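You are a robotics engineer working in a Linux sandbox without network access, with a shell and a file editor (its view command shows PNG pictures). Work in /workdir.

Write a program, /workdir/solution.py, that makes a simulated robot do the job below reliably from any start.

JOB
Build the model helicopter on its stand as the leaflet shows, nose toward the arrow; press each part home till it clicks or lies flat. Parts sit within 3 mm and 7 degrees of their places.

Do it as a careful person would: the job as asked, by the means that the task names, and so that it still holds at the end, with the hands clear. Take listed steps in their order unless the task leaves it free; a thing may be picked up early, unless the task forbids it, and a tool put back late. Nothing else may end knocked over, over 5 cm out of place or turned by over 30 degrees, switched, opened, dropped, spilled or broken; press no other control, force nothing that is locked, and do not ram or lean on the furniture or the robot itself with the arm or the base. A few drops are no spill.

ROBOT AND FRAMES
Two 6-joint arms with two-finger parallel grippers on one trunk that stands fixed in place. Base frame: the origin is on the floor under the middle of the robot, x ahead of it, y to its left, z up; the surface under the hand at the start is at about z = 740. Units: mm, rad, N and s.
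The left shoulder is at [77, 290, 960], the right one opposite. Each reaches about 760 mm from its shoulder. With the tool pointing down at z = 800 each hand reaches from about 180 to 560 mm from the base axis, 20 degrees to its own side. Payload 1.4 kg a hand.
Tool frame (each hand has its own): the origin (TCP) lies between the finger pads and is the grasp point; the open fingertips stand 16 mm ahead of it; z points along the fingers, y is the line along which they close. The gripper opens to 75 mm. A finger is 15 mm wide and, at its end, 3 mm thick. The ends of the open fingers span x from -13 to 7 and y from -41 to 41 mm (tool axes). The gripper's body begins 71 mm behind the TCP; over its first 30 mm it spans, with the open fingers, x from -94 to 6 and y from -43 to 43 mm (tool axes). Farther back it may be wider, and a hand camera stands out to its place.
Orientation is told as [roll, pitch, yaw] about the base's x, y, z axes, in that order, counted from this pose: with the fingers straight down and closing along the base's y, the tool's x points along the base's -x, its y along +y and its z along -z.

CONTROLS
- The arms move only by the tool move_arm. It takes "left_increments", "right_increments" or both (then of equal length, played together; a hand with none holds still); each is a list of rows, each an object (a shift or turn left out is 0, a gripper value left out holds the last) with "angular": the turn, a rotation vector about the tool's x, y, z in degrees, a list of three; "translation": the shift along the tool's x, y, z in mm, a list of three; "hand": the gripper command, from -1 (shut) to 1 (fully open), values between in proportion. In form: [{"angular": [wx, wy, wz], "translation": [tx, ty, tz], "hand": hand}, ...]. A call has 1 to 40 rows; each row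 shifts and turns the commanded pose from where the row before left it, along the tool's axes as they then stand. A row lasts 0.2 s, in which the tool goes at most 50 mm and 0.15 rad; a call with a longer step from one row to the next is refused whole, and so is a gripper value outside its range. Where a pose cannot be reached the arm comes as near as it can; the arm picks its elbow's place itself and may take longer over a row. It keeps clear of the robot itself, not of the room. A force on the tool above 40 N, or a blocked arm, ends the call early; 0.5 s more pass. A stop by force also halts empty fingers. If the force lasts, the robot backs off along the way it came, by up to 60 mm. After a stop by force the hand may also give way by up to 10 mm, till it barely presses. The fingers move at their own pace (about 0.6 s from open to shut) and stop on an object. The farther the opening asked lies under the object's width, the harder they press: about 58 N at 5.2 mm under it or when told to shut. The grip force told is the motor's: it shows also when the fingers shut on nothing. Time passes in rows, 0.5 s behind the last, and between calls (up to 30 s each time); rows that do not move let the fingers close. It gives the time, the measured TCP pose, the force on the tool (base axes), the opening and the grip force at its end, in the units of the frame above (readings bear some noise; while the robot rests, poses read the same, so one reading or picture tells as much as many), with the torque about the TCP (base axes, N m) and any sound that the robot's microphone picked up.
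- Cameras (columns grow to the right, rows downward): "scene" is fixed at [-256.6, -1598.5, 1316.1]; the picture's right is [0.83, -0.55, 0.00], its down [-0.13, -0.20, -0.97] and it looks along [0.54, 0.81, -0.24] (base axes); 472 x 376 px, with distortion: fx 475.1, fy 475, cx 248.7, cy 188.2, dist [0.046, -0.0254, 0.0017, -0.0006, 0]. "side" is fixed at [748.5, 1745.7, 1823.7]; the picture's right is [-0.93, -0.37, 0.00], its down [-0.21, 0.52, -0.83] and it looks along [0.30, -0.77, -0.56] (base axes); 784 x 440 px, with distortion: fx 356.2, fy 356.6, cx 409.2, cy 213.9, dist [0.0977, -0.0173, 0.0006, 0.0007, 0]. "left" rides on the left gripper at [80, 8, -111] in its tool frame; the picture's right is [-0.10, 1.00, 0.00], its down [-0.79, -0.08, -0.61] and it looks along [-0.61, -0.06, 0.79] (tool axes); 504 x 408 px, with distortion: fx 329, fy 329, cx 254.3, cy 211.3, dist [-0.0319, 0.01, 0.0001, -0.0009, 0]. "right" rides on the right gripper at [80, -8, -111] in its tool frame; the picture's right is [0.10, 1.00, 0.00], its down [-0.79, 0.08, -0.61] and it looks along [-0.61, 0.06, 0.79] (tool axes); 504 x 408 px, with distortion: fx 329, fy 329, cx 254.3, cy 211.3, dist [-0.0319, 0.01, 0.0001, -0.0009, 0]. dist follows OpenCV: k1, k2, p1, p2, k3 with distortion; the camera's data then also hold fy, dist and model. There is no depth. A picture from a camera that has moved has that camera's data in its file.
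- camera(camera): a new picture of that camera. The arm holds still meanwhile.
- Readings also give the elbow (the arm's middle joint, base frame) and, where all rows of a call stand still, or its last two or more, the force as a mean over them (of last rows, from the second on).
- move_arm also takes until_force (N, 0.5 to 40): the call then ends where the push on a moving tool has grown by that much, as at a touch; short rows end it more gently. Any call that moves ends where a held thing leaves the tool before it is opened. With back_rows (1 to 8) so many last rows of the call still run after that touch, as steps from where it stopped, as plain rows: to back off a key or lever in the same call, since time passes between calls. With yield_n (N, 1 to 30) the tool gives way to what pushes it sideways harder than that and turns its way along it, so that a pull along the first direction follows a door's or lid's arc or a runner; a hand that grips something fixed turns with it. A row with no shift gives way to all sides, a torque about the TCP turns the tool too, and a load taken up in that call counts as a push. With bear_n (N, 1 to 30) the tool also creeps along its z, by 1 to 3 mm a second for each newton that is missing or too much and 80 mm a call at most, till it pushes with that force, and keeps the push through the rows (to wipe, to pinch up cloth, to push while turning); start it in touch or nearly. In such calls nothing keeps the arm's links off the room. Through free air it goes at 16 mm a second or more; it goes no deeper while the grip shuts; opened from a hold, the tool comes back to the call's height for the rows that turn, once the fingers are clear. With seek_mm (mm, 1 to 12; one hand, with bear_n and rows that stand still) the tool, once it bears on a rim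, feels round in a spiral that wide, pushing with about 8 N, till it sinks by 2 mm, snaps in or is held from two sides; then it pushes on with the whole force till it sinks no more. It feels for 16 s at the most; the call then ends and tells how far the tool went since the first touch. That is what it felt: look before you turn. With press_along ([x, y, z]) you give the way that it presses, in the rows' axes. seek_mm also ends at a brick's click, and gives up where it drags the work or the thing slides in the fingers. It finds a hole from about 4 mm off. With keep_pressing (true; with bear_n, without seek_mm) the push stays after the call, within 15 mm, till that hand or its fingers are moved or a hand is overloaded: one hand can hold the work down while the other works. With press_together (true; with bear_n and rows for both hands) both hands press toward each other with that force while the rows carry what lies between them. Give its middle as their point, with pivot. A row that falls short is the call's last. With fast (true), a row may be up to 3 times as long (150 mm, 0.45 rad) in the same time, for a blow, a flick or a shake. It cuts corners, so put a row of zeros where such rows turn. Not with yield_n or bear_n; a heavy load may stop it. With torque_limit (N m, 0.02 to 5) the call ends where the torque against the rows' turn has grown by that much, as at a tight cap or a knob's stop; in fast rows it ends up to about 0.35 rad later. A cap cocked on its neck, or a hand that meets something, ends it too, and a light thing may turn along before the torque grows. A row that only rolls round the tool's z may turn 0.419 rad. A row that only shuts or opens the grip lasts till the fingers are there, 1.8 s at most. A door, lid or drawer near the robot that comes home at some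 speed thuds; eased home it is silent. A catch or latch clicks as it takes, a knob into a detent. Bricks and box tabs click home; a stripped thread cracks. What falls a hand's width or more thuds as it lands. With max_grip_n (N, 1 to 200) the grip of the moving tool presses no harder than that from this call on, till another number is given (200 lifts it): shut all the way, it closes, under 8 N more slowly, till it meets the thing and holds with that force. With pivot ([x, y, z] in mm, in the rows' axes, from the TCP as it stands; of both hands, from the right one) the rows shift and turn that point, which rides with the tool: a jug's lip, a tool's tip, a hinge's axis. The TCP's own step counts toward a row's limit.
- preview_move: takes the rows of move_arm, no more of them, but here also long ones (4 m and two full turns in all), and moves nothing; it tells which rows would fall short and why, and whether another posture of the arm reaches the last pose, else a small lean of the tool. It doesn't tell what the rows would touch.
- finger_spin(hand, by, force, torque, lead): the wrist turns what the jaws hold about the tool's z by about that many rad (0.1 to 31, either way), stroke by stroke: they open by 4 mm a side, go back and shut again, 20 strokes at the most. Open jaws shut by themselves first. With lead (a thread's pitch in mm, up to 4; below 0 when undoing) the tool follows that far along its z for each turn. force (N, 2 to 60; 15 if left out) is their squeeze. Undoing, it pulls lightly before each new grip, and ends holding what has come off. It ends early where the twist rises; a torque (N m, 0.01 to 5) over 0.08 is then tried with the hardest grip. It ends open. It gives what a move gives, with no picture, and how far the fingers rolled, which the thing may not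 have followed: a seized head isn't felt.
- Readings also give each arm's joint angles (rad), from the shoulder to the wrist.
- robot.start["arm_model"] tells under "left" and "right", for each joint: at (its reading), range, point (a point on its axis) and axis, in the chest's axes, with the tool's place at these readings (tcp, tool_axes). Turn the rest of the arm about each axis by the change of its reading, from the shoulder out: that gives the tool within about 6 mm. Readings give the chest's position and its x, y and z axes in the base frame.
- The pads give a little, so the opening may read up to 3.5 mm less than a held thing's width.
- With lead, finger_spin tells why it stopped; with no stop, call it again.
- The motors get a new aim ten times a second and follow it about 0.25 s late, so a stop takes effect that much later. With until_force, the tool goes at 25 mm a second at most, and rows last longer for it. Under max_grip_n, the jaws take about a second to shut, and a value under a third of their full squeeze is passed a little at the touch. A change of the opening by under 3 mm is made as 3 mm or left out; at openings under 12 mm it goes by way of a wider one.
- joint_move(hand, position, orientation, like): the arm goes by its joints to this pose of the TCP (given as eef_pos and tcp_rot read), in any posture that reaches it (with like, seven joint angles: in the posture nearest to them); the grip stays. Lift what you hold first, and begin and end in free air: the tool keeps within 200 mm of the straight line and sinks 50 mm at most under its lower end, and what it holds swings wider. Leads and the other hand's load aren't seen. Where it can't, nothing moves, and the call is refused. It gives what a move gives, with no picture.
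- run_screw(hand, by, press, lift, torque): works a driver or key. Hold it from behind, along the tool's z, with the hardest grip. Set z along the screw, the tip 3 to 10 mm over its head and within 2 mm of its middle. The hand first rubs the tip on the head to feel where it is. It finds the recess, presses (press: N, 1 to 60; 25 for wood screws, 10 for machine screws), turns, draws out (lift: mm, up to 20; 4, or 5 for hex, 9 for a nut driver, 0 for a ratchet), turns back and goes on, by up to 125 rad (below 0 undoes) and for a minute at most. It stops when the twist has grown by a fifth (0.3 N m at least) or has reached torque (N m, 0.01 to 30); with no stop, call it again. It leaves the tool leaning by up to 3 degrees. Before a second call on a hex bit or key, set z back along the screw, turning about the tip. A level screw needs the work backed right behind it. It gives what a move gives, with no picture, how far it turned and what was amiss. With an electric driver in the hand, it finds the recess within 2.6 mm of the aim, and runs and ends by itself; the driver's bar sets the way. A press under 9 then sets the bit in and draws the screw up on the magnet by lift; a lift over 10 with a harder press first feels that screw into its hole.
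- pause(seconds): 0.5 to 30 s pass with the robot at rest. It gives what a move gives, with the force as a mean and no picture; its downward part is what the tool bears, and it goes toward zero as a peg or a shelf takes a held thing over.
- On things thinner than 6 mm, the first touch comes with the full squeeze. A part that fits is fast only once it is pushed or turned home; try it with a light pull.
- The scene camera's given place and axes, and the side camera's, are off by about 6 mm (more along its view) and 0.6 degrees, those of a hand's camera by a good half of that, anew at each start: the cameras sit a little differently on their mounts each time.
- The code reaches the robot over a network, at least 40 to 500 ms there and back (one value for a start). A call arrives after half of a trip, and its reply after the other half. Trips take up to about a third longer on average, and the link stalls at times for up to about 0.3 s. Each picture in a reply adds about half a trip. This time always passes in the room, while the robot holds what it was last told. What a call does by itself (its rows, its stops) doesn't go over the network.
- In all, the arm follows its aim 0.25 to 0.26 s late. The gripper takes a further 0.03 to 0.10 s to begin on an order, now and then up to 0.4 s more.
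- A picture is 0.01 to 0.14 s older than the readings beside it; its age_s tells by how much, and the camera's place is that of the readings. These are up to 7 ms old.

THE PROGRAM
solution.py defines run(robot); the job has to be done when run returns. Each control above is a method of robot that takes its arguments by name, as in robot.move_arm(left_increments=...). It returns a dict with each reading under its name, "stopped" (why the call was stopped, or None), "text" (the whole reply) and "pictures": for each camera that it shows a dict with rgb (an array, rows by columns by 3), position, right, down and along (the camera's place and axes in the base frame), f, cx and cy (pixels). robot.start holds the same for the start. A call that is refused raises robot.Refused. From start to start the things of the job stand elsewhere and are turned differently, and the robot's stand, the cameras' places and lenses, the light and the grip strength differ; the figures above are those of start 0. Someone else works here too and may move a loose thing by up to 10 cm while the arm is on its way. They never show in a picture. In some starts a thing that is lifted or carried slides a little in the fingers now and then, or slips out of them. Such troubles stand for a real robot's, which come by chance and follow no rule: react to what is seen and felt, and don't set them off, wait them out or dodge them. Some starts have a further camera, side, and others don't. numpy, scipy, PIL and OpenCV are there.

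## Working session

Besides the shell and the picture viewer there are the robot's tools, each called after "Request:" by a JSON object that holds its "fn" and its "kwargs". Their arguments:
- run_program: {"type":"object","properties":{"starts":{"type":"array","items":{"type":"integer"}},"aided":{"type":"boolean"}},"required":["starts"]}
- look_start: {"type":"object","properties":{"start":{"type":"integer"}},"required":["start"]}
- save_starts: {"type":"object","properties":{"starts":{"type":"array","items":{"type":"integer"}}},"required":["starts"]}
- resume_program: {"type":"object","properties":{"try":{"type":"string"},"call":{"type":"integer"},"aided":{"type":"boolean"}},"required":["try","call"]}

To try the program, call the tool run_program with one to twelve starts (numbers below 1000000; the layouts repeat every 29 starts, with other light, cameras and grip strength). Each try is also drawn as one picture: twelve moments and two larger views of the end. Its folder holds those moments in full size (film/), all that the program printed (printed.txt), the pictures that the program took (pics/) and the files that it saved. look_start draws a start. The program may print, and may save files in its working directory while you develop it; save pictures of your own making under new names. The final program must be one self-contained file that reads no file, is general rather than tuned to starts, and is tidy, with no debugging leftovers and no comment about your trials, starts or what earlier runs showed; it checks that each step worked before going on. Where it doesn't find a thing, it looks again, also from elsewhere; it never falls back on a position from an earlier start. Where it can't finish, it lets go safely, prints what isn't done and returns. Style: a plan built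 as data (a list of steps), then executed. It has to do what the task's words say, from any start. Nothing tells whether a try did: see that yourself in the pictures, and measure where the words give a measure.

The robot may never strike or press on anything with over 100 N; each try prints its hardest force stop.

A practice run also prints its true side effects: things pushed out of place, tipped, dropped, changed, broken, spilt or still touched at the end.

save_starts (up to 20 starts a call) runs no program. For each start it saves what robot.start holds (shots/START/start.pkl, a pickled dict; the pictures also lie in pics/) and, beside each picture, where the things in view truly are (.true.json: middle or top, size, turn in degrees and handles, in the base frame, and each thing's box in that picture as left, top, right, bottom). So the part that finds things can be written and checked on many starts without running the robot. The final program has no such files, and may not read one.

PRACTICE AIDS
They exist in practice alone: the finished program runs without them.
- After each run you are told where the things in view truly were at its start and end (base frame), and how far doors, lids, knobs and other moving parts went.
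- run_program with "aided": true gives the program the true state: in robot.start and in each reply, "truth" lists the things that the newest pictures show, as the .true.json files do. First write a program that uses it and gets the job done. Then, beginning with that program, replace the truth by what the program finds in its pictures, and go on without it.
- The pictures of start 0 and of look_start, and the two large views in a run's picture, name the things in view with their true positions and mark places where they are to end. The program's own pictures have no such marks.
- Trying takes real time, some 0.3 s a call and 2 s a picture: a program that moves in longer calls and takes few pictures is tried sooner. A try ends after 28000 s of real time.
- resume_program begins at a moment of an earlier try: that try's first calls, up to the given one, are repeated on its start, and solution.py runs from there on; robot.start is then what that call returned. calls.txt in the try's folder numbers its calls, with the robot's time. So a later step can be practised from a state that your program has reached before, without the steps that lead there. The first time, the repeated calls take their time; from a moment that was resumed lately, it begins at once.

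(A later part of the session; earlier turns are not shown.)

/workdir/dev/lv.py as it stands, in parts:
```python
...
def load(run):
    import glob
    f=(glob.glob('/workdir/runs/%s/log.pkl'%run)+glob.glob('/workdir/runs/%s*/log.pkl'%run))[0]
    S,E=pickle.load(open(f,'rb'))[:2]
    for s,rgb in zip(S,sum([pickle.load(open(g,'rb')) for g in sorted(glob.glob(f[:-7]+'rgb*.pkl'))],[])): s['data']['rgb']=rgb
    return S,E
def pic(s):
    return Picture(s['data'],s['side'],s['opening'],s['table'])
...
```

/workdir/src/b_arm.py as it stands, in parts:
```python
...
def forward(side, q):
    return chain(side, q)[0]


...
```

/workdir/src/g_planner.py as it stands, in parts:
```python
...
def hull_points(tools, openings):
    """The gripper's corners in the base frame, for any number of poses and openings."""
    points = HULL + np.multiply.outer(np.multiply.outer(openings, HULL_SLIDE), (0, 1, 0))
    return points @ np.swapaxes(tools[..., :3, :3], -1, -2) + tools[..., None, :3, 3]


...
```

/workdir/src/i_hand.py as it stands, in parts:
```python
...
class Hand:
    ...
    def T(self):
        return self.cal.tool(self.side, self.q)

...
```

```bash
cd /workdir && for s in 15 17 19; do python dev/sm.py 030_start$s | cut -c1-260; done
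```

```text
##### 030_start15
158/64 landing gear l+14w29 l+14w29: q0.79
181/76 landing gear l+14w29: |6 L1 s2 SNAP P18 h1.1 R[-0.1 -0.3 0 -0.5 0 0.9] q 0.74 0.79
225/99 frame l+10w32 l+10w32: q0.75
252/112 frame l+9w31: |1 s2 SNAP P18 h-0.3 R[-0.2 0 0 -0.7 0 1.1] q 0.73 0.76
293/135 motor l+45w18 l-45w18: q0.74
325/147 motor l-45w17: |11 L7 s2 SNAP P18 h1.8 R[-0.2 0.6 0 -0.1 -0.1 -0.9] q 0.76 0.86
388/177 motor r+0w18 r+0w18 r+45w18 r-45w18: q0.8
423/190 motor r+0w17 r+45w18 r-45w18:
449/205 motor r+45w18 r-45w18: q0.69
479/216 motor r-45w17: |10 L1 s2 SNAP P13 h0.7 R[0.6 -0.3 0 -0.4 0.2 -1.5] q 0.73 0.86
543/253 receiver r+10w21 r+10w21: q0.88
575/267 receiver r+9w21: |2 SNAP P18 h0.8 R[-0.5 0.6 1.2 1.1 0.1 1.9] q 0.71 0.80
617/289 battery l+0w23 l+0w23: q0.89
650/302 battery l+0w23: |6 L14
707/326 battery l+0w23: |7 L6 s1 P8 h0.8 R[0.6 0.2 -0.2 -1.4 -0.3 1.8] q 0.71 0.97
751/349 main shaft r+50w5 r-54w5: q0.6
790/363 main shaft r-55w4: |15 s1 SNAP P18 h0.4 R[0.3 0.4 0 -0.1 0.2 0.8] q 0.69 0.65
869/412 canopy l+14w46 l+14w46: q0.77
900/424 canopy l+14w46: |13 s6 L1 s3 SNAP P18 h1.1 R[0.9 -0.7 0.7 0.1 0.3 0.8] q 0.77 0.82
952/449 tail boom r+10w15 r+10w15: q0.72
987/462 tail boom r+10w15: |8 L1 s1 SNAP P18 h-0.6 R[0.8 0.2 -0.1 -0.5 0.5 -0.1] q 0.69 0.61
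1025/484 swashplate r-29w24 r-29w24: q0.97
1064/498 swashplate r-29w23: |58 s0 P8 h0.1 R[0.2 0 0 -0.2 -0.4 1.3] q 0.75 0.89
1135/540 upper rotor PUSH:r-35/t33@92 r+40w17 r+40w17 r+19w17 r+19w17: {pushed [-2.3 -1.6 3] None} {find upper rotor 0.29 0.13 0.27 0.09 0.10 0.07 0.13 0.10 0.08 0.03 0.04 0.06 [663.7 -178.4} {find upper rotor 0.43 0.44 0.43 0.18 0.16 0.10 0.10 0.14 0.12 0.10 
1184/556 lower rotor PUSH:l-25/t-24@117 l+29w17 l+29w17: {pushed [1.4 -0.7 3.1] None} {find lower rotor 0.14 0.10 0.12 0.10 0.03 0.04 0.09 0.07 0.14 0.08 0.04 0.06 0.03 [577.6 1} {find lower rotor 0.63 0.45 0.21 0.16 0.10 0.17 0.18 0.17 0.10 0.12 0.14 0.11 [58
1237/571 lower rotor l+19w17 l+19w17: q0.8
1263/583 lower rotor l+20w16: |47 s1 P8 h1.6 R[1.2 0.3 0.2 -1.8 0.1 2.3] q 0.69 0.86
1321/615 spacer r-14w14 r-14w14: q0.76
1356/628 spacer r-14w13: |34 s0 P8 h0.2 R[-0.1 0.2 0 -0.1 0.2 1] q 0.72 0.83
1408/657 upper rotor r+35w17 r+35w17: q0.71
1438/670 upper rotor r+34w16: |18 s2 P8 h1.4 R[-3 -0.4 -1.3 1.9 0 1.4] q 0.61 0.68
1479/693 flybar r-25w15 r-25w15: q0.87
1504/705 flybar r-25w14: |2 s1 SNAP P18 h0.1 R[-0.7 0.7 -0.7 -0.3 -0.3 0.6] q 0.72 0.83
##### 030_start17
133/62 landing gear l+0w29 l+0w29: q0.81
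157/77 landing gear l+0w29: |7 L1 s3 SNAP P18 h0.9 R[0.1 -0.1 -0.2 0.3 0 0.6] q 0.76 0.82
194/99 frame l+14w13 l+14w13: {wide None 0.85} {> stopped in row 5 (left hand): the force on the tool passed its limit at 40 N (the readin} q0.81
231/117 frame l+15w12: |8 L6 s2 SNAP P18 h1.0 R[0.4 -0.1 -0.2 -0.1 0 0.3] q 0.71 0.79
286/147 motor l+45w18 l-45w18: q0.72
314/160 motor l-44w17: {stand moved} |7 L1 s1 SNAP P18 h-1.1 R[0 -1.2 0 0.2 0.2 -0.6] q 0.73 0.83
358/182 motor l+45s18w18 l-45w18: q0.7
390/198 motor l-44w17: |13 L1 s4 SNAP P18 h3.9 R[0.5 0.7 0 -0.1 -0.3 -1] q 0.71 0.85
433/221 receiver r+0w21 r+0w21: q0.82
468/235 receiver r+0w21: |3 L2 s-0 SNAP P18 h-1.3 R[-0.6 -1.2 -0.3 1.5 0 2.3] q 0.61 0.68
510/257 battery l+10w23 l+10w23: q0.94
541/269 battery l+10w23: |6 L4 s0 P8 h-0.3 {stand moved} R[0 0.1 -0.8 0.2 0.6 1.1] q 0.61 0.94
586/295 main shaft r+40s-18w5 r-65w5: q0.54
621/307 main shaft r-65w4: {stand moved} |18 s1 SNAP P18 h-0.4 R[-0.2 -0.3 0 -0.1 0.6 1.3] q 0.69 0.69
677/337 canopy l+14w46 l+14w46: q0.6
708/349 canopy l+14w45: |11 s1 P23 h-0.2
765/381 canopy l+15w45 l+14w46 l+14w46: {route cost 10.73 0.5} R[0 0 0 0 0 0] q 0.00 0.00 R[0 0 0 0 0 0] q 0.00 0.00 R[0.3 0.2 -0.8 -0.8 0.9 0.2] q 0.69 0.92
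803/396 canopy l+14w46 l+14w46: {not there} {find canopy 0.39 0.08 0.05 0.05 0.03 0.04 0.04 0.05 0.05 0.03 [326 -50.9 740]}
816/402 canopy l+10w46 l+10w46: q0.64
837/413 canopy l+10w46: {route cost 1.91 0.5} |10 s3 SNAP P18 h1.9 R[0.1 -0.4 0.3 0.2 0.2 0.1] q 0.56 0.75
891/439 tail boom r+10w15 r+10w15: q0.64
923/451 tail boom r+9w15: |8 L8 s1 SNAP P18 h-0.4 R[-1.1 -1.2 0.1 1.4 -0.7 1.7] q 0.64 0.72
989/484 swashplate r+35w24 r+35w24: q0.94
1018/498 swashplate r+35w22 l+10w24 l+10w24: SLID(0.21 0.93 57 [0.1 -1.5 0.1 -1.9 0 -3.1])
1044/512 swashplate l+10w24 l+10w24: q0.92
1079/524 swashplate l+10w22: |61 s1 P8 h1.0 R[-1.6 0.6 0 -0.1 0 -0.2] q 0.71 0.91
1147/565 lower rotor PUSH:l-29/t28@173 l+40w17 l+40w17 l-4w17 l-4w17: {pushed [-4.4 -2.3 1.8] None} {find lower rotor 0.16 0.51 0.31 0.19 0.09 0.10 0.25 0.20 0.08 0.13 0.05 0.15 0.05 [620.9 1}
1192/583 lower rotor l+29w17 l+29w17: q0.88
1220/596 lower rotor l+29w17 l-4w17 l-4w17:
1244/610 lower rotor l-4w17 l-4w17: q0.71
1266/621 lower rotor l-5w17: |57 L1 s2 P8 h1.8 R[-0.9 0.9 -0.3 -1.1 0.2 2.8] q 0.67 0.79
1326/657 spacer r+14w14 r+14w14: q0.56
1361/672 spacer r+15w13: |33 s1 P8 h1.2 R[-0.9 -0.2 0 0 -0.3 0] q 0.63 0.69
1408/702 upper rotor PUSH:r+54/t-53@121 r+45w17 r+45w17 l+10w17 l+10w17: {pushed [-1.4 -2 4.2] None} {find upper rotor 0.02 0.01 0.05 [669.6 -143.8 753.6]} {find upper rotor 0.60 0.59 0.32 0.21 0.20 0.12 0.22 0.17 0.14 0.13 0.09 0.06 0.06 [712.6 -}
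1453/720 upper rotor r+45w17 r+45w17 l+10w17 l+10w17: q0.81
1476/734 upper rotor r+44w16 l+10w17 l+10w17:
1507/752 upper rotor l+10w17 l+10w17: q0.67
1540/766 upper rotor l+10w16: |18 s2 P8 h1.4 R[-0.9 -1.1 -0.6 2.1 0 3] q 0.67 0.83
1583/792 flybar r+14w15 r+14w15: {route cost 1.97 0.5} {wide 0.41 0.74} q0.77
1619/805 flybar r+15w14: |3 s2 SNAP P18 h1.1 R[-0.5 -0.5 1 0 -0.2 0.9] q 0.64 0.89
##### 030_start19
141/61 landing gear r+19w29 r+19w29: q0.7
204/74 landing gear r+20w29: {stand moved} |2 s3 SNAP P18 h0.7 R[0 -0.1 0 0.9 0 1.1] q 0.73 0.75
244/96 upper rotor PUSH:r+45/t44@143 r+45w17 r+45w17 r+25w17 r+25w17: {pushed [-2.6 -1.4 4.4] None} {find upper rotor 0.54 0.53 0.29 0.21 0.23 0.15 0.19 0.20 0.15 0.23 0.20 0.15 0.05 [710.2 -}
302/124 upper rotor r+45w17 r+45w17 r+25w17 r+25w17: q0.76
332/136 upper rotor r+44w16 r+25w17 r+25w17:
360/153 frame l+29w13 l+29w13: q0.62
396/166 frame l+29w12: {stand moved} |2 SNAP P18 h-0.3 R[0.2 -0.3 -0.5 -0.1 -0.1 0.3] q 0.58 0.66
438/189 motor r+0w18 r+0w18 r+45w18 r-45w18: q0.79
471/202 motor r+0w17 r+45w18 r-45w18:
496/217 motor r+45w18 r-45w18: q0.66
526/228 motor r-44w17: |2 s1 SNAP P18 h-0.9 R[-0.4 0 0 0.4 0.4 -1.5] q 0.66 0.83
577/252 motor r+0w18 r+0w18 r+45w18 r-45w18: q0.76
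607/265 motor r+0w17 r+45w18 r-45w18:
634/281 motor r+45w18 r-45w18: q0.72
661/292 motor r-44w17: |10 L4 s2 SNAP P13 h0.7 R[0.7 -0.5 0 -0.5 -0.1 -1.8] q 0.66 0.85
717/319 receiver r+35w15 r+35w15 r-4w21 r-4w21: {not there} {find receiver 0.63 0.15 0.32 0.53 0.27 0.27 0.23 0.32 0.22 [629.7 -110.3 740]}
726/321 receiver r+40w15 r+40w15 r-4w21 r-4w21: {not there} {find None None} {find receiver 0.43 0.33 0.26 0.48 0.18 0.26 0.27 0.31 0.52 0.20 [628.5 -110.3 757.8]}
738/327 receiver: {TROUBLE no way was found to bring the receiver to its place} {search receiver} {find receiver 0.41 0.27 0.41 0.28 0.28 0.37 0.55 0.49 0.43 0.23 0.54 0.37 [624.8 -118.4 74}
772/327 receiver: {TROUBLE no way was found to bring the receiver to its place} {search receiver} {find receiver 0.40 0.24 0.28 0.29 0.27 0.25 0.39 0.45 0.47 0.27 0.38 0.41 0.41 [616.6 -107}
808/339 receiver r+40w15 r+40w15 r-39w15 r+50w15 r-4w21 r-4w21: {not there} {find None None} {find receiver 0.46 0.28 0.13 0.33 0.42 0.28 0.36 0.36 0.38 0.23 [628.7 -107.8 740]}
824/359 receiver r+40w15 r+40w15 r-4w21 r-4w21: {not there} {find None None} {find receiver 0.32 0.31 0.32 0.29 0.31 0.22 0.27 0.39 0.22 [627.8 -110.9 757.8]}
836/365 receiver: {TROUBLE no way was found to bring the receiver to its place} {search receiver} {find receiver 0.29 0.28 0.27 0.28 0.40 0.36 0.40 0.30 0.31 0.33 0.41 [625.3 -119.4 747.8]}
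869/365 receiver: {TROUBLE no way was found to bring the receiver to its place} {search receiver} {find receiver 0.29 0.26 0.28 0.29 0.35 0.25 0.40 0.30 0.40 0.40 0.26 [619.8 -118.7 750.8]}
905/377 receiver r+35w15 r+35w15 r-39w15 r+50w15 r-4w21 r-4w21: {missed [2.9 1.2 3.3] 21.2 [0.5 0.1 1]} {not there} {find receiver 0.68 0.23 0.23 0.24 0.29 0.51 0.24 0.21 0.22 0.21 [621.6 -101.9 740]}
934/406 receiver r+35w21 r+35w21 r-4w21 r-4w21: q0.67
958/420 receiver r+35w21 r-4w21 r-4w21:
990/436 receiver r-4w21 r-4w21: q0.82
1014/449 receiver r-5w21: |1 SNAP P13 h0.1 R[0 0.3 -0.1 -0.9 -0.5 2.2] q 0.71 0.87
1050/469 battery l-19w23 l-19w23: q0.83
1081/481 battery l-19w23: |5 L4 s0 P8 h-0.1 R[-0.1 0.5 -0.1 -0.1 0.2 1.3] q 0.53 0.95
1135/505 main shaft r-21/t-14w13 r-14w13 r+45w5 r-59w5: down [-4.5 2.9 -17.9] None [-1.9 0.4 7.3] {missed [-4.4 3 -18] 25.9 [0.3 0.9 6.3]} {not there} {find main shaft 0.38 0.10 0.03 0.20 0.06 0.04 0.06 0.04 [556.6 -306.4 770.3]}
1169/518 main shaft r+49/t28w5 r-65w5: q0.71
1213/540 main shaft r-65w4: |15 s1 SNAP P18 h-0.6 R[0.1 -0.3 0 0.3 0.2 -0.8] q 0.75 0.71
1293/590 canopy l-14w46 l-14w46: q0.55
1322/602 canopy l-14w46: |12 s2 SNAP P18 h0.6 R[-0.5 -0.4 -1.4 0.8 0.8 -0] q 0.61 0.62
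1372/629 tail boom r+44/t44w5 r-45/t-45w5 r-4w15 r-4w15: q0.71
1404/641 tail boom r-44/t-44w4 r-4w15 r-4w15:
1435/657 tail boom r-4w15 r-4w15: q0.64
1456/668 tail boom r-5w15: |9 L14
1518/695 tail boom r-4w15: |2 s2 SNAP P18 h0.3 R[1 2.1 0 -0.8 0 -0.3] q 0.71 0.65
1552/716 swashplate r-29w24 r-29w24: q0.77
1582/727 swashplate r-30w23: |60 s1 P8 h0.1 R[0 -0.1 0 -0.4 0.1 1.7] q 0.70 0.92
1655/769 lower rotor PUSH:l+35/t34@140 l+45w17 l+45w17 r-19w17 r-19w17: {wide 0.51 0.72} {pushed [-0.6 0.1 4.4] None} {find lower rotor 0.49 0.48 0.09 0.17 0.20 0.15 0.07 0.14 0.08 0.12 0.05 [664.2 72.6 740]}
1701/787 lower rotor l+45w17 l+45w17 r-19w17 r-19w17: q0.72
1726/799 lower rotor l+44w16 r-19w17 r-19w17:
1760/817 lower rotor r-19w17 r-19w17: q0.7
1794/831 lower rotor r-20w16: |50 s2 P8 h2.9 R[-0.3 -1.2 0.4 0.2 0.4 2.4] q 0.67 0.74
1860/869 spacer r-29w14 r-29w14: q0.63
1885/881 spacer r-30w13: |36 s1 P8 h1.1 R[0 0 0 -0.4 0 -1.1] q 0.68 0.95
1940/912 upper rotor r+25w17 r+25w17: q0.81
1964/924 upper rotor r+24w15: |18 s3 P8 h2.2 R[1.9 -0.4 -0.2 0.8 -0.4 2.3] q 0.62 0.80
2007/950 flybar r+45w15 r+45w15 r-29w15 r-29w15: q0.65
2041/963 flybar r+44w14 r-29w15 r-29w15:
2064/976 flybar r-29w15 r-29w15: q0.69
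2086/987 flybar r-30w15: |3 s2 SNAP P18 h1.0 R[-0.3 0.1 0.5 -0.6 -0.4 0.9] q 0.67 0.84
```

```bash
cd /workdir && export OMP_NUM_THREADS=1; cat dev/th.py; python dev/th.py 030_start12 flybar | head -30; cat dev/lv.py; head -40 runs/030_start12/log.txt | cut -c1-200
```

```text
"""python dev/th.py RUN name: the truth's history of a thing"""
import sys
sys.path.insert(0,'/workdir/dev')
from lv import *
S,E=load(sys.argv[1]);last={}
for n,s in enumerate(S):
    tt=[t for t in s.get('truth') or [] if sys.argv[2] in t['name']]
    o=[(tuple(int(x) for x in t['centre']),int(t['yaw']),t.get('tilt')) for t in tt]
    if o and o!=last: print(n,'%.0f'%s['time'],*o);last=o
0 12 ((620, 40, 749), -105, 0)
25 230 ((603, 43, 748), -84, 90)
32 366 ((602, 43, 748), -89, 90)
46 478 ((601, 42, 748), -89, 90)
55 600 ((582, 41, 752), -138, 40)
62 712 ((582, 41, 752), -138, 41)
72 880 ((582, 41, 752), -138, 42)
95 1300 ((582, 41, 752), -138, 43)
97 1349 ((582, 41, 752), -138, 44)
172 2601 ((582, 40, 752), -138, 45)
"""python dev/lv.py RUN [list] | RUN n1 n2 a-b ... [z=zoom] [raw] [c=cols]: montage of the program's pictures with fits -> v/a.png"""
import sys,pickle
sys.path.insert(0,'/workdir/src')
from h_sight import *
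import c_parts
KINDS={k.name:k for k in vars(c_parts).values() if isinstance(k,Kind)}
KINDS.update({n:m for i in range(15) for m in [model_after(tuple(PLAN[:i]))] for n in ('model%d'%i,'model_%d'%len(m.shape.pieces))})
def load(run):
    import glob
    f=(glob.glob('/workdir/runs/%s/log.pkl'%run)+glob.glob('/workdir/runs/%s*/log.pkl'%run))[0]
    S,E=pickle.load(open(f,'rb'))[:2]
    for s,rgb in zip(S,sum([pickle.load(open(g,'rb')) for g in sorted(glob.glob(f[:-7]+'rgb*.pkl'))],[])): s['data']['rgb']=rgb
    return S,E
def pic(s):
    return Picture(s['data'],s['side'],s['opening'],s['table'])
def draw(img,p,shape,T,col,z,o=(0,0)):
    k=visible_edges(p,shape,T)
    for u,v in ((p.project(move(T,shape.point[k]))+.5-o)*z-.5):
        cv2.circle(img,(int(round(u)),int(round(v))),1 if z>1.5 else 0,col,-1)
if __name__=='__main__':
    S,E=load(sys.argv[1]);args=sys.argv[2:]
    if not args or args==['list']:
        for i,s in enumerate(S):
            ev=[e for e in E if e[1]==i and e[0] not in('judge','before')]
            print(i,'%.0f'%s['time'],s['side'][0],' '.join('%s:%s:%.2f'%(e[0],e[2],e[3][0][1]) for e in ev))
        sys.exit()
    z=float(next((a[2:] for a in args if a.startswith('z=')),1));raw='raw' in args;cols=int(next((a[2:] for a in args if a.startswith('c=')),3))
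    out=next((a[2:] for a in args if a.startswith('o=')),'a')
    ns=[]
    for a in args:
        if a[0].isdigit(): ns+=list(range(int(a.split('-')[0]),int(a.split('-')[-1])+1))
    tiles=[]
    for n in ns:
        s=S[n];p=pic(s);img=np.clip(p.rgb,0,255).astype(np.uint8)
        if 'bright' in args: img=(255*(img/255.)**0.6).astype(np.uint8)
        ev=[e for e in E if e[1]==n and e[0]!='judge' and e[2]];o=np.zeros(2)
        H,W=img.shape[:2]
        if z>1:
            c=p.project(move(inv(CAMERA_MOUNT[s['side']]),np.array([0,0,22.])))
            if 'ev' in args and ev: c=p.project(move(ev[-1][3][0][0],KINDS[ev[-1][2]].shape.middle))
            o=np.clip(np.round(c-np.array([W,H])/z/2),0,[W-W/z,H-H/z]).astype(int)
            img=img[o[1]:o[1]+int(H/z),o[0]:o[0]+int(W/z)]
        img=cv2.resize(img,None,fx=z,fy=z,interpolation=cv2.INTER_CUBIC if z>1 else cv2.INTER_AREA)
        img=cv2.resize(img,(504,408)) if z>=1 and img.shape[:2]!=(408,504) and abs(img.shape[0]-408)<6 and abs(img.shape[1]-504)<6 else img
        if not raw:
            for e in ev:
                T,q,seen,guess=e[3][0]
                if 'guess' in args: draw(img,p,KINDS[e[2]].shape,guess,(255,255,0),z,o)
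                draw(img,p,KINDS[e[2]].shape,T,(0,255,0) if e[0] in('held','grip') else (255,0,255) if e[0]=='locate' else (0,255,255),z,o)
        cv2.putText(img,'%d %.0fs %s '%(n,s['time'],s['side'][0])+' '.join('%s %.2f'%(e[2][:6],e[3][0][1]) for e in ev),(3,12),0,0.4,(255,255,255),1)
        tiles.append(img)
    h,w=max(t.shape[0] for t in tiles),max(t.shape[1] for t in tiles)
    M=np.zeros((h*((len(tiles)+cols-1)//cols),w*min(cols,len(tiles)),3),np.uint8)
    for i,t in enumerate(tiles): M[i//cols*h:i//cols*h+t.shape[0],i%cols*w:i%cols*w+t.shape[1]]=t
    cv2.imwrite('/workdir/v/%s.png'%out,M[...,::-1])
   33 find model 0.35 0.43 0.38 0.35 0.20 [518.3 148.3 740. ]
  169 find frame 0.62 0.61 0.27 0.22 0.16 0.22 [606.2 359.8 740. ]
  169 find landing gear 0.71 0.71 0.16 0.10 [420.  451.3 739.9]
  169 find canopy 0.73 0.72 0.11 0.11 0.04 [458.4 340.6 740. ]
  169 find upper rotor 0.15 0.46 0.09 0.14 0.44 0.20 0.16 [707.1 -54.6 740. ]
  169 find lower rotor 0.59 0.52 0.34 0.33 0.58 0.30 0.16 [678.8 272.5 740. ]
  169 find shaft block 0.64 0.22 0.30 0.28 0.18 0.13 0.14 0.05 0.14 0.09 0.08 [ 620.1 -133.3  740. ]
  169 find main shaft 0.42 0.10 0.10 0.21 0.10 0.04 0.08 [373.3 123.5 770.3]
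  169 find tail boom 0.61 0.13 0.12 0.09 [542.6 -65.8 740. ]
  169 find battery 0.73 0.19 [591.5 553.9 740. ]
  169 find flybar 0.47 0.07 0.12 0.12 0.07 0.11 0.04 [620.4  34.9 740. ]
  169 find motor 0.62 0.54 0.60 0.46 0.54 0.11 0.22 [ 490.  -278.2  749.1]
  169 find motor 0.54 0.54 0.11 0.18 0.22 0.24 0.19 [453.2 -81.5 749.1]
  169 find receiver 0.64 0.64 0.29 0.27 0.21 [ 414.3 -194.2  740. ]
  169 find swashplate 0.57 0.60 [412.2 211.5 740. ]
  169 find spacer 0.60 [441.1  -7.2 740. ]
  169 CHECK 62
  169 == flybar PUSH:l+29/t29@41 l+40w15 l+40w15 l-19w15 l-19w15
  225 down [-0.5  0.1 -1. ] None [ 0.3 -0.5  0.1]
  228 pushed [-5.5  0.2 -0.4] None
  230 find flybar 0.39 0.53 0.38 0.23 0.23 0.26 0.19 0.14 [609.8  38.5 747.7]
  230 CHECK 75
  230 == landing gear l+0w29 l+0w29
  269 down [ 0.1 -0.2 -0.7] None [ 1.4  0.5 -0.1]
  271 shut [ 0.8 -0.3  0.1] width 29.4 29.6 [ 1.4  0.4 -0.2]
  271 grip [ 0.1 -0.   0.1  0.3  0.  -0.1] q 0.7 452 [np.float64(0.7), np.float64(0.7)]
  274 CHECK 86
  274 == landing gear l+0w29
  284    held q 0.73 0.73 453 [-0.  -0.1 -0.1  0.  -0.  -0.1]
  284    model [ 0.1  0.1 -0.   0.6 -0.4 -0.4] q 0.67 378
  284    locate stand [ 0.4  0.2 -0.   0.  -0.  -0.2] q 0.67 378
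  296 land [-0.   0.2  0.1] [0.8 0.  1.9] h 2.86 F [ 2.  -0.6  4. ]
  301 press 8 [-0.5  0.1  0.2] [-0.2 -0.1  0.4] h 2.35 F [-1.4  0.8  7.7]
  304 press 13 [-0.5  0.1  0.2] [-1.  -0.2 -0.9] h 2.41 F [ 1.6 -0.5 13.2]
  307    > heard: snap
  307 press 18 [-0.8  0.1  0.4] [-0.6  1.4 -2.7] h 1.75 F [-0.2 -0.3 17.8]
  310 relaxed [-0.7  0.4  0.4] [0.4 1.6 0.7] h 1.07 F [-1.7  0.4  1.5]
  315    model [ 0.1  0.2  0.2 -1.  -0.2  0.2] q 0.68 1217
  315    locate landing gear [ 0.  -0.1  0.1 -0.4  0.1  1.2] q 0.76 592
  315 RESULT landing gear [ 0.  -0.1  0.1 -0.4  0.1  1.2] q 0.68 0.76
```

View /workdir/runs/030_start12/film.png

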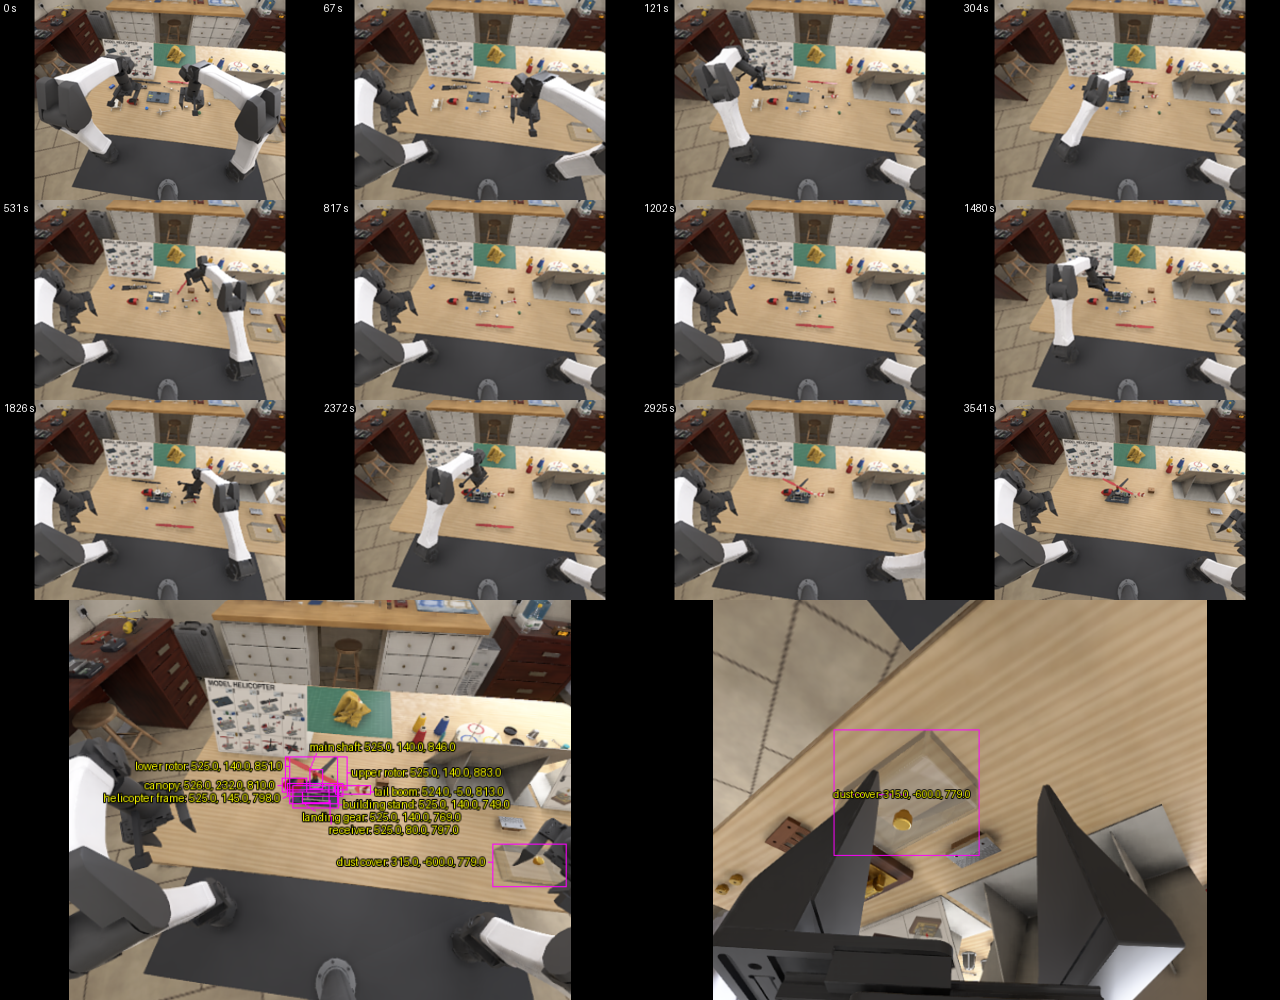

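```bash
cd /workdir && export OMP_NUM_THREADS=1; awk '$1>=194 && $1<=235' runs/030_start17/log.txt | cut -c1-260; awk '$1>=708 && $1<=770' runs/030_start17/log.txt | cut -c1-200; python dev/th.py 030_start19 receiver | head; python dev/th.py 030_start12 "upper rotor" | head -12; python dev/th.py 030_start12 "main shaft" | head
```

```text
  194    model [ 0.   0.  -0.4  0.6  1.3  0.3] q 0.76 1122
  194    locate landing gear [ 0.1 -0.1 -0.2  0.3  0.   0.6] q 0.82 579
  194 RESULT landing gear [ 0.1 -0.1 -0.2  0.3  0.   0.6] q 0.76 0.82
  194 CHECK 99
  194 == frame l+14w13 l+14w13
  208 wide None 0.85
  215    > stopped in row 5 (left hand): the force on the tool passed its limit at 40 N (the readings are from after the stop)
  228 down [-0.1 -0.7  0.5] None [-2.6  0.7  0.2]
  229 shut [-1.4  0.4  0.3] width 12.6 13.8 [-0.7  0.4  0.2]
  229 grip [ 0.1 -0.   0.5  5.3 -0.1 -1.7] q 0.81 929 [np.float64(0.81), np.float64(0.81)]
  231 CHECK 117
  231 == frame l+15w12
  708 CHECK 349
  708 == canopy l+14w45
  718 moving
  720    held q 0.72 0.72 243 [ 0.1 -0.7 -0.1  0.1  0.1 -0. ]
  720    model [ 0.  -0.1  1.  -1.5  2.2  0.2] q 0.5 436
  720    locate frame [-0.   0.  -1.  -0.4 -0.7  0.1] q 0.65 162
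  733 land [-0.2 -0.   0.1] [ 0.6  0.2 11.1] h 11.11 F [ 0.5 -0.1  0.2]
  743 low [-0.2  0.4 -0. ] [ 1.2 -1.  -0.3] h 0.73 F [0.6 0.3 4. ]
  743 slide [-0.2  0.4 -0. ] [ 1.2 -1.  -0.3] h 0.73 F [0.6 0.3 4. ]
  747 press 8 [-0.2  0.4 -0.1] [ 0.4 -1.3 -2.3] h -0.38 F [-0.   0.3  7.6]
  750 press 13 [-0.2  0.3  0. ] [-0.1 -1.1 -4.6] h -1.52 F [-2.7  1.5 12.5]
  753 press 18 [-0.2 -0.3 -0.1] [-2.  -0.2 -7.1] h -2.47 F [ 1.1 -1.  18.3]
  756 press 23 [-0.3 -0.8 -0.2] [ -4.2  -0.2 -10.6] h -4.9 F [ 0.6 -0.2 22.7]
  761 relaxed [-0.3  0.7  0.2] [ 0.6 -1.4 -0.2] h -0.16 F [-2.3  1.9  0.1]
  765 CHECK 381
  765 == canopy l+15w45 l+14w46 l+14w46
  765 route cost 10.73 0.5
0 8 ((623, -124, 749), 81, 0)
30 302 ((611, -123, 749), 66, 0)
96 928 ((606, -119, 749), 63, 0)
97 934 ((600, -118, 749), 61, 0)
99 956 ((601, -119, 749), 61, 0)
100 970 ((316, -291, 798), -5, 0)
101 976 ((326, -277, 768), -2, 1)
102 990 ((328, -277, 749), -2, 0)
104 1012 ((329, -277, 750), -2, 0)
105 1020 ((523, -151, 848), -93, 0)
0 12 ((706, -52, 747), -89, 0)
32 366 ((699, -60, 747), -13, 3)
46 478 ((701, -61, 748), -11, 5)
47 484 ((700, -61, 747), -20, 3)
49 514 ((699, -62, 748), -20, 5)
51 526 ((695, -72, 747), -25, 3)
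54 588 ((693, -78, 748), -29, 4)
55 600 ((302, 11, 800), -84, 2)
56 604 ((293, -9, 769), -87, 3)
57 626 ((294, -13, 747), -87, 0)
165 2516 ((295, -13, 747), -89, 1)
166 2522 ((350, 10, 747), -83, 0)
0 12 ((393, 79, 756), -2, 105)
109 1543 ((389, 79, 756), -18, 105)
111 1575 ((388, 78, 756), -16, 105)
112 1587 ((311, 327, 810), 172, 104)
113 1590 ((322, 317, 776), 168, 105)
114 1612 ((323, 315, 756), 167, 105)
116 1651 ((324, 316, 756), 167, 104)
117 1666 ((521, 167, 911), 78, 1)
118 1669 ((525, 139, 880), 75, 0)
119 1716 ((525, 140, 846), 75, 0)
```

```bash
cd /workdir && for s in 20 21; do python dev/sm.py 030_start$s | cut -c1-200 | grep -v -E '^\S+ [a-z ]+ [lr][-+][^{]*: q[0-9.]+$' | grep -v ':$'; done
```

```text
##### 030_start20
229/73 landing gear l+0w29: |2 s3 SNAP P13 h0.7 R[0.1 -0.1 -0.1 0.4 0 0.9] q 0.73 0.82
349/131 frame l+0w31: |2 SNAP P18 h-0.2 R[-0.2 0.3 0 0 -0.1 0.4] q 0.74 0.76
427/166 motor r-44w17: |11 L1 s3 SNAP P13 h1.5 R[-0.9 -0.2 0 0.7 -1 -1.5] q 0.82 0.86
575/228 motor l-44w17: |2 s2 SNAP P18 h0.8 R[-0.5 1.4 0 -0.6 -0.5 -0.7] q 0.76 0.80
663/265 receiver r-5w21: |6 L3 s2 SNAP P18 h0.4 R[0.1 2.3 0.7 -2.3 -0.4 3.8] q 0.80 0.83
820/330 battery l+4w23: |6 L1 s1 P8 h0.5 R[0.6 -0.3 -0.3 1 -0.3 1.5] q 0.71 0.85
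906/366 main shaft r+50w4: |19 s1 SNAP P18 h-0.8 R[0.8 0.4 0 -0.2 0.2 0] q 0.68 0.65
1059/432 canopy l+10w45: |12 s6 L5 s2 SNAP P18 h0.3 R[0.3 -0.4 -0.7 1.2 0.1 0.7] q 0.62 0.69
1168/477 tail boom r+0w15: |8 L1 s2 SNAP P18 h0.2 R[0.4 0.9 0 -1 -0.1 1] q 0.81 0.77
1254/510 swashplate r-30w23: |61 s1 P8 h0.3 R[0.4 -0.2 0 -0.1 -0.3 1.4] q 0.79 0.94
1340/554 lower rotor PUSH:l+35/t-34@146 l+40w17 l+40w17 l-4w17 l-4w17: {pushed [-3.6 -0.7 1.6] None} {find lower rotor 0.04 0.14 0.08 0.03 0.04 0.05 0.04 0.02 0.06 0.08 0.09 [521.5 290.7 740]} {find l
1432/585 lower rotor l+24w16: |47 s1 P8 h1.1 R[-1.2 -0.3 -1.6 1.9 -0.1 2.1] q 0.64 0.84
1531/631 spacer l+45w13 l-4w14 l-4w14: {route cost 3.81 0.78}
1595/656 spacer l-5w13: |35 s2 P8 h0.9 R[0.9 0.1 0 -0.2 0.5 0.5] q 0.70 0.81
1772/731 upper rotor l+4w17: |18 s3 P8 h1.8 R[-0.6 -1.4 0 2.1 0 3.5] q 0.73 0.80
1854/771 flybar l+9w15: |3 s3 SNAP P18 h1.4 R[-0.5 -0.3 0.1 0.3 0.2 1.4] q 0.67 0.81
##### 030_start21
203/91 upper rotor PUSH:r-29/t-28@111 r+29w17 r+29w17 r+14w17 r+14w17: {pushed [-0.2 -1.6 2.8] None} {find upper rotor 0.10 0.15 0.11 0.20 0.19 0.22 0.20 0.11 0.17 0.06 0.05 [647.2 -299 753.6]} {find 
276/125 landing gear r+25w29: |9 L1 s2 SNAP P18 h0.5 R[0 0 -0.2 0.3 0.1 0.6] q 0.64 0.75
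346/163 frame r+5w31: |8 L1 s2 SNAP P18 h0.8 R[0.2 0 0 0 0 0.2] q 0.68 0.71
409/196 motor r-55w17: |9 L1 s2 SNAP P18 h-0.1 R[-0.8 0.9 0 -0.2 -0.2 -0.1] q 0.71 0.77
457/221 motor r-40w18 r+50w18 r+0w18 r+0w18: q0.73 {> stopped in row 5 (right hand): the held thing left the tool} {DROPPED} {find motor 0.52 0.23 0.04 [244.2 -423.4 749.1]}
523/253 motor r-10w17 r+45w18 r-45w18: {> stopped in row 7 (right hand): the held thing left the tool} {DROPPED} {find motor 0.15 0.26 0.25 0.21 0.07 0.03 [330.4 -244.9 749.1]} {find motor 0.39 0.33 0
570/273 motor r-44w17: |9 L1 s1 SNAP P13 h0.8 R[-0.1 0.7 0 -0.8 -0.1 -0.9] q 0.69 0.81
635/307 receiver r+0w15: |5 L1 s1 SNAP P18 h-0.2 R[-0.8 0.2 -0.8 -0.2 0.4 -0.7] q 0.67 0.73
705/341 battery l+20w23: |5 L3 s0 P8 h0.1 R[0.1 -0.2 0.2 -1.2 0 1.4] q 0.70 0.94
742/363 main shaft r+0w13 r+0w13: {route cost 6.97 1.06} q0.53
785/379 main shaft r+0w12: |15 s1 SNAP P18 h-1.2 R[-1.5 2.4 0 0.3 0.2 1.7] q 0.61 0.55 R[-0.7 1.4 0 1.5 1.1 3.7] q 0.61 0.59
870/422 canopy l+15w45: |13 s7 L2 s3 SNAP P13 h1.1 R[0.7 -0.4 -0.6 0.1 1.5 0.9] q 0.67 0.81
917/448 tail boom r+44/t44w5 r-45/t-45w5 r+0w15 r+0w15: {route cost 1.46 1.05} q0.73
1007/490 tail boom r+0w15: |10 L1 s8 L14
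1081/520 tail boom r+0w15: SLID(0.43 0.66 101 [0.7 -8.6 -0.9 2.3 0 -2.5])
1087/525 tail boom r+8w15: |7 L4 s1 SNAP P18 h-1.4 R[-0.8 0.5 0.4 -2 -0.9 2.2] q 0.67 0.77
1164/565 swashplate r+10w23: |61 s-0 P8 h1.1 R[0.1 1.1 0 -0.4 0.3 -0.7] q 0.68 0.87
1314/652 lower rotor r+15w16: |45 s1 P8 h1.5 R[0.1 0.5 1 -1.5 0.5 1.9] q 0.72 0.83
1392/695 spacer r+9w13: |36 s-0 P8 h-0.7 R[1.1 -0.2 0 -0.9 0.2 -0.4] q 0.69 0.66
1441/726 upper rotor r+29w17 r+29w17: {route cost 1.59 0.51} q0.63
1465/737 upper rotor r+29w16: |24 L1 s1 P8 h1.7 R[-3.4 -0.6 -1.5 1.4 -0.2 1.6] q 0.56 0.72
1527/772 flybar r+14w14: |3 s3 SNAP P18 h1.6 R[-0.1 -0.2 0.9 0.3 -0.8 1.5] q 0.53 0.76
```

```bash
cd /workdir && export OMP_NUM_THREADS=1; sed -n 98,118p runs/030_start17/calls.txt; python dev/lv.py 030_start17 list | awk '$2>=190 && $2<=260'; cat runs/030_start17/printed.txt; ls runs/030_start17 runs/030_start17/film
```

```text
98 193.7 s move_arm
99 193.9 s camera
100 206.7 s move_arm
101 208.2 s move_arm
102 208.5 s camera
103 210.8 s move_arm
104 212.1 s move_arm
105 213.6 s move_arm
106 215.2 s move_arm
107 217.2 s move_arm
108 218.7 s move_arm
109 220.4 s move_arm
110 222.0 s move_arm
111 223.7 s move_arm
112 225.0 s move_arm
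113 226.3 s move_arm
114 227.7 s move_arm
115 229.0 s move_arm
116 229.2 s camera
117 231.1 s move_arm
118 237.6 s move_arm
28 194 l model:model_25:0.76 locate:landing gear:0.82
29 208 l measure:frame:0.39 wide:frame:0.85
30 229 l grip:frame:0.81
31 239 l 
32 241 l held:frame:0.78 model:model_25:0.77 locate:landing gear:0.83
The helicopter is built.
cpu 231, time 1668, calls 828, pictures 124
runs/030_start17:
calls.txt
film
film.png
log.pkl
log.txt
pics
printed.txt
rgb000.pkl
rgb050.pkl
rgb100.pkl
solution.py

runs/030_start17/film:
00_0s.png
01_57s.png
02_99s.png
03_165s.png
04_271s.png
05_377s.png
06_600s.png
07_778s.png
08_963s.png
09_1189s.png
10_1388s.png
11_1668s.png
```

```bash
cd /workdir && export OMP_NUM_THREADS=1; python dev/lv.py 030_start17 29-30 c=2 bright; python dev/th.py 030_start17 frame | head -5; python - <<'E'
import sys;sys.path.insert(0,'dev')
from lv import *
S,E=load('030_start17')
for n in (0,5,28,29,30):
    print(n,[(t['name'],[int(x) for x in t['centre']]) for t in S[n]['truth']])
E
```

```text
0 9 ((608, 222, 758), -91, 0)
30 229 ((613, 220, 758), -90, 0)
31 239 ((432, 57, 848), 168, 1)
32 241 ((429, 32, 815), 165, 0)
33 286 ((425, 34, 798), 164, 0)
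0 [('building stand', [421, 35, 749]), ('flight battery', [374, 276, 749]), ('swashplate', [638, -78, 746]), ('lower rotor', [677, 125, 747]), ('rotor spacer', [409, -233, 749]), ('upper rotor', [715, -198, 747]), ('landing gear', [493, 216, 757]), ('helicopter frame', [608, 222, 758]), ('motor', [634, 0, 749]), ('motor', [436, -168, 749]), ('main shaft', [435, -329, 756]), ('receiver', [506, -384, 749]), ('tail boom', [536, -271, 765]), ('canopy', [418, 426, 761]), ('flybar', [540, -120, 749]), ('dust cover', [315, -750, 779])]
5 [('building stand', [421, 35, 749]), ('flight battery', [374, 276, 749]), ('swashplate', [638, -78, 746]), ('lower rotor', [677, 125, 747]), ('rotor spacer', [409, -233, 749]), ('upper rotor', [715, -198, 747]), ('landing gear', [493, 216, 757]), ('helicopter frame', [608, 222, 758]), ('motor', [634, 0, 749]), ('motor', [436, -168, 749]), ('main shaft', [435, -329, 756]), ('receiver', [506, -384, 749]), ('tail boom', [536, -271, 765]), ('canopy', [418, 426, 761]), ('flybar', [540, -120, 749]), ('dust cover', [315, -750, 779])]
28 [('building stand', [420, 35, 749]), ('flight battery', [374, 276, 749]), ('swashplate', [638, -78, 746]), ('lower rotor', [677, 125, 747]), ('rotor spacer', [409, -233, 749]), ('upper rotor', [715, -198, 747]), ('landing gear', [420, 35, 769]), ('helicopter frame', [608, 222, 758]), ('motor', [634, 0, 749]), ('motor', [436, -168, 749]), ('main shaft', [435, -329, 756]), ('receiver', [506, -384, 749]), ('tail boom', [536, -271, 765]), ('canopy', [418, 426, 761]), ('flybar', [540, -120, 749]), ('shaft block', [622, -280, 755])]
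29 [('building stand', [420, 35, 749]), ('flight battery', [374, 276, 749]), ('swashplate', [638, -78, 746]), ('lower rotor', [677, 125, 747]), ('rotor spacer', [409, -233, 749]), ('upper rotor', [715, -198, 747]), ('landing gear', [420, 35, 769]), ('helicopter frame', [608, 222, 758]), ('motor', [634, 0, 749]), ('motor', [436, -168, 749]), ('main shaft', [435, -329, 756]), ('receiver', [506, -384, 749]), ('tail boom', [536, -271, 765]), ('canopy', [418, 426, 761]), ('flybar', [540, -120, 749]), ('helicopter leaflet', [802, 271, 873])]
30 [('building stand', [420, 35, 749]), ('flight battery', [374, 276, 749]), ('swashplate', [638, -78, 746]), ('lower rotor', [677, 125, 747]), ('rotor spacer', [409, -233, 749]), ('upper rotor', [715, -198, 747]), ('landing gear', [420, 35, 769]), ('helicopter frame', [613, 220, 758]), ('motor', [634, 0, 749]), ('motor', [436, -168, 749]), ('main shaft', [435, -329, 756]), ('receiver', [506, -384, 749]), ('tail boom', [536, -271, 765]), ('canopy', [418, 426, 761]), ('flybar', [540, -120, 749]), ('helicopter leaflet', [802, 271, 873])]
```

View /workdir/v/a.png

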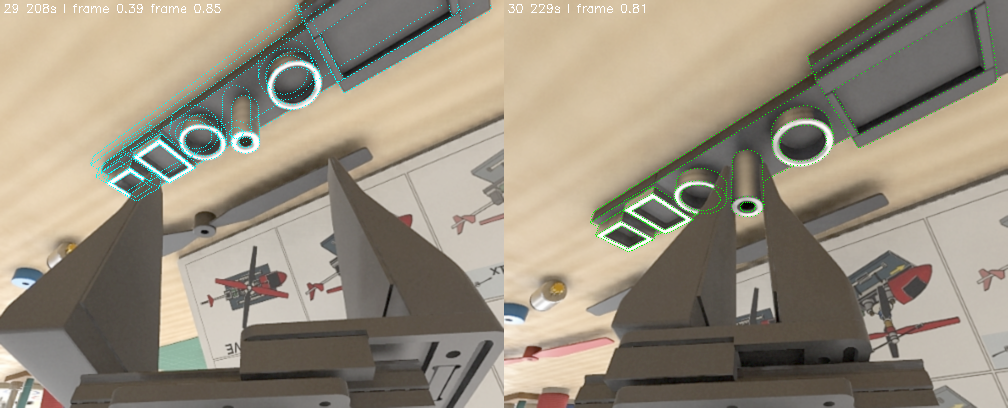

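```bash
cd /workdir && export OMP_NUM_THREADS=1; cat dev/ck.py; python - <<'E'
import sys;sys.path.insert(0,'dev')
from lv import *
S,E=load('030_start17')
for n in (29,30):
    p=pic(S[n]);T=forward('left',p.q);print(n,p.q.round(2),T.round(2),S[n]['data']['position'])
    H=hull_points(T,75.);print(H.min(0),H.max(0))
    print([t for t in S[n]['truth'] if 'leaflet' in t['name']])
E
```

```text
"""helpers to open checkpoints offline"""
import sys,glob
sys.path.insert(0,'/workdir/src');sys.path.insert(0,'/workdir/dev')
from z_dev import *
import z_dev
def checks(run): return pickle.load(open((glob.glob('/workdir/runs/%s/log.pkl'%run)+glob.glob('/workdir/runs/%s*/log.pkl'%run))[0],'rb'))
def at(run,call):
    c=[c for c in checks(run)[2] if c[0]==call][-1];return upgrade(restore(c[3],None)[0])
def pic(s,held=None): return Picture(s['data'],s['side'],s['opening'],s['table'],held)
29 [ 0.1  1.2  0.6  1.   1.4 -0.4] [[ -0.8   0.5   0.3 613.3]
 [  0.5   0.9  -0.2 215.7]
 [ -0.3   0.   -0.9 818. ]
 [  0.    0.    0.    1. ]] [519.8 281.3 893.5]
[473.7 141.9 800.9] [ 690.2  315.9 1100.8]
[{'name': 'helicopter leaflet', 'centre': [802.0, 271.0, 873.0], 'size': [420.0, 193.0, 265.0], 'yaw': -90.0, 'tilt': 0, 'foot_top_z': [740.0, 1005.0]}]
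30 [ 0.1  1.3  0.6  1.   1.4 -0.4] [[ -0.8   0.5   0.3 617.5]
 [  0.5   0.9  -0.2 215.2]
 [ -0.3   0.   -0.9 781.4]
 [  0.    0.    0.    1. ]] [524.5 280.  858.3]
[478.5 141.2 764.4] [ 695.5  314.5 1064.3]
[{'name': 'helicopter leaflet', 'centre': [802.0, 271.0, 873.0], 'size': [420.0, 193.0, 265.0], 'yaw': -90.0, 'tilt': 0, 'foot_top_z': [740.0, 1005.0]}]
```

```bash
cd /workdir && export OMP_NUM_THREADS=1; python dev/lv.py 030_start19 list | awk '$2>=715 && $2<=960'; awk '$1>=717 && $1<=740' runs/030_start19/log.txt | cut -c1-200;  python dev/lv.py 030_start19 69-74 c=3 bright
```

```text
60 717 r model:model_45:0.66 locate:motor:0.85
61 726 r measure:receiver:0.37 measure:receiver:0.82
62 732 r measure:receiver:0.00
63 732 r 
64 738 r measure:receiver:0.86
65 751 r 
66 755 r measure:receiver:0.78
67 759 r measure:receiver:0.74
68 764 r 
69 768 r 
70 772 r 
71 786 r 
72 791 r measure:receiver:0.75
73 794 r measure:receiver:0.67
74 801 r 
75 804 r 
76 808 r 
77 819 r measure:receiver:0.00
78 819 r 
79 824 r measure:receiver:0.92
80 831 r measure:receiver:0.00
81 831 r 
82 836 r measure:receiver:0.88
83 848 r 
84 853 r measure:receiver:0.81
85 856 r measure:receiver:0.75
86 862 r 
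87 865 r 
88 869 r 
89 883 r 
90 888 r measure:receiver:0.59
91 892 r measure:receiver:0.59
92 897 r 
93 900 r 
94 905 r 
95 914 r measure:receiver:0.50
96 928 r 
97 934 r measure:receiver:0.36 measure:receiver:0.86
98 941 r measure:receiver:0.86
99 956 r grip:receiver:0.67
  717    model [-0.  -0.3 -0.5 -0.2  1.2 -0.6] q 0.66 1551
  717    locate motor [ 0.7 -0.5  0.2 -0.5 -0.1 -1.8] q 0.85 71
  717 RESULT motor [ 0.7 -0.5  0.  -0.5 -0.1 -1.8] q 0.66 0.85
  717 CHECK 319
  717 == receiver r+35w15 r+35w15 r-4w21 r-4w21
  726 not there
  726 find receiver 0.63 0.15 0.32 0.53 0.27 0.27 0.23 0.32 0.22 [ 629.7 -110.3  740. ]
  726 CHECK 321
  726 == receiver r+40w15 r+40w15 r-4w21 r-4w21
  732 not there
  732 find None  None
  732 find None  None
  738 find receiver 0.43 0.33 0.26 0.48 0.18 0.26 0.27 0.31 0.52 0.20 [ 628.5 -110.3  757.8]
  738 CHECK 327
  738 == receiver 
  738 TROUBLE no way was found to bring the receiver to its place
  738 CHECK 327
  738 search receiver
```

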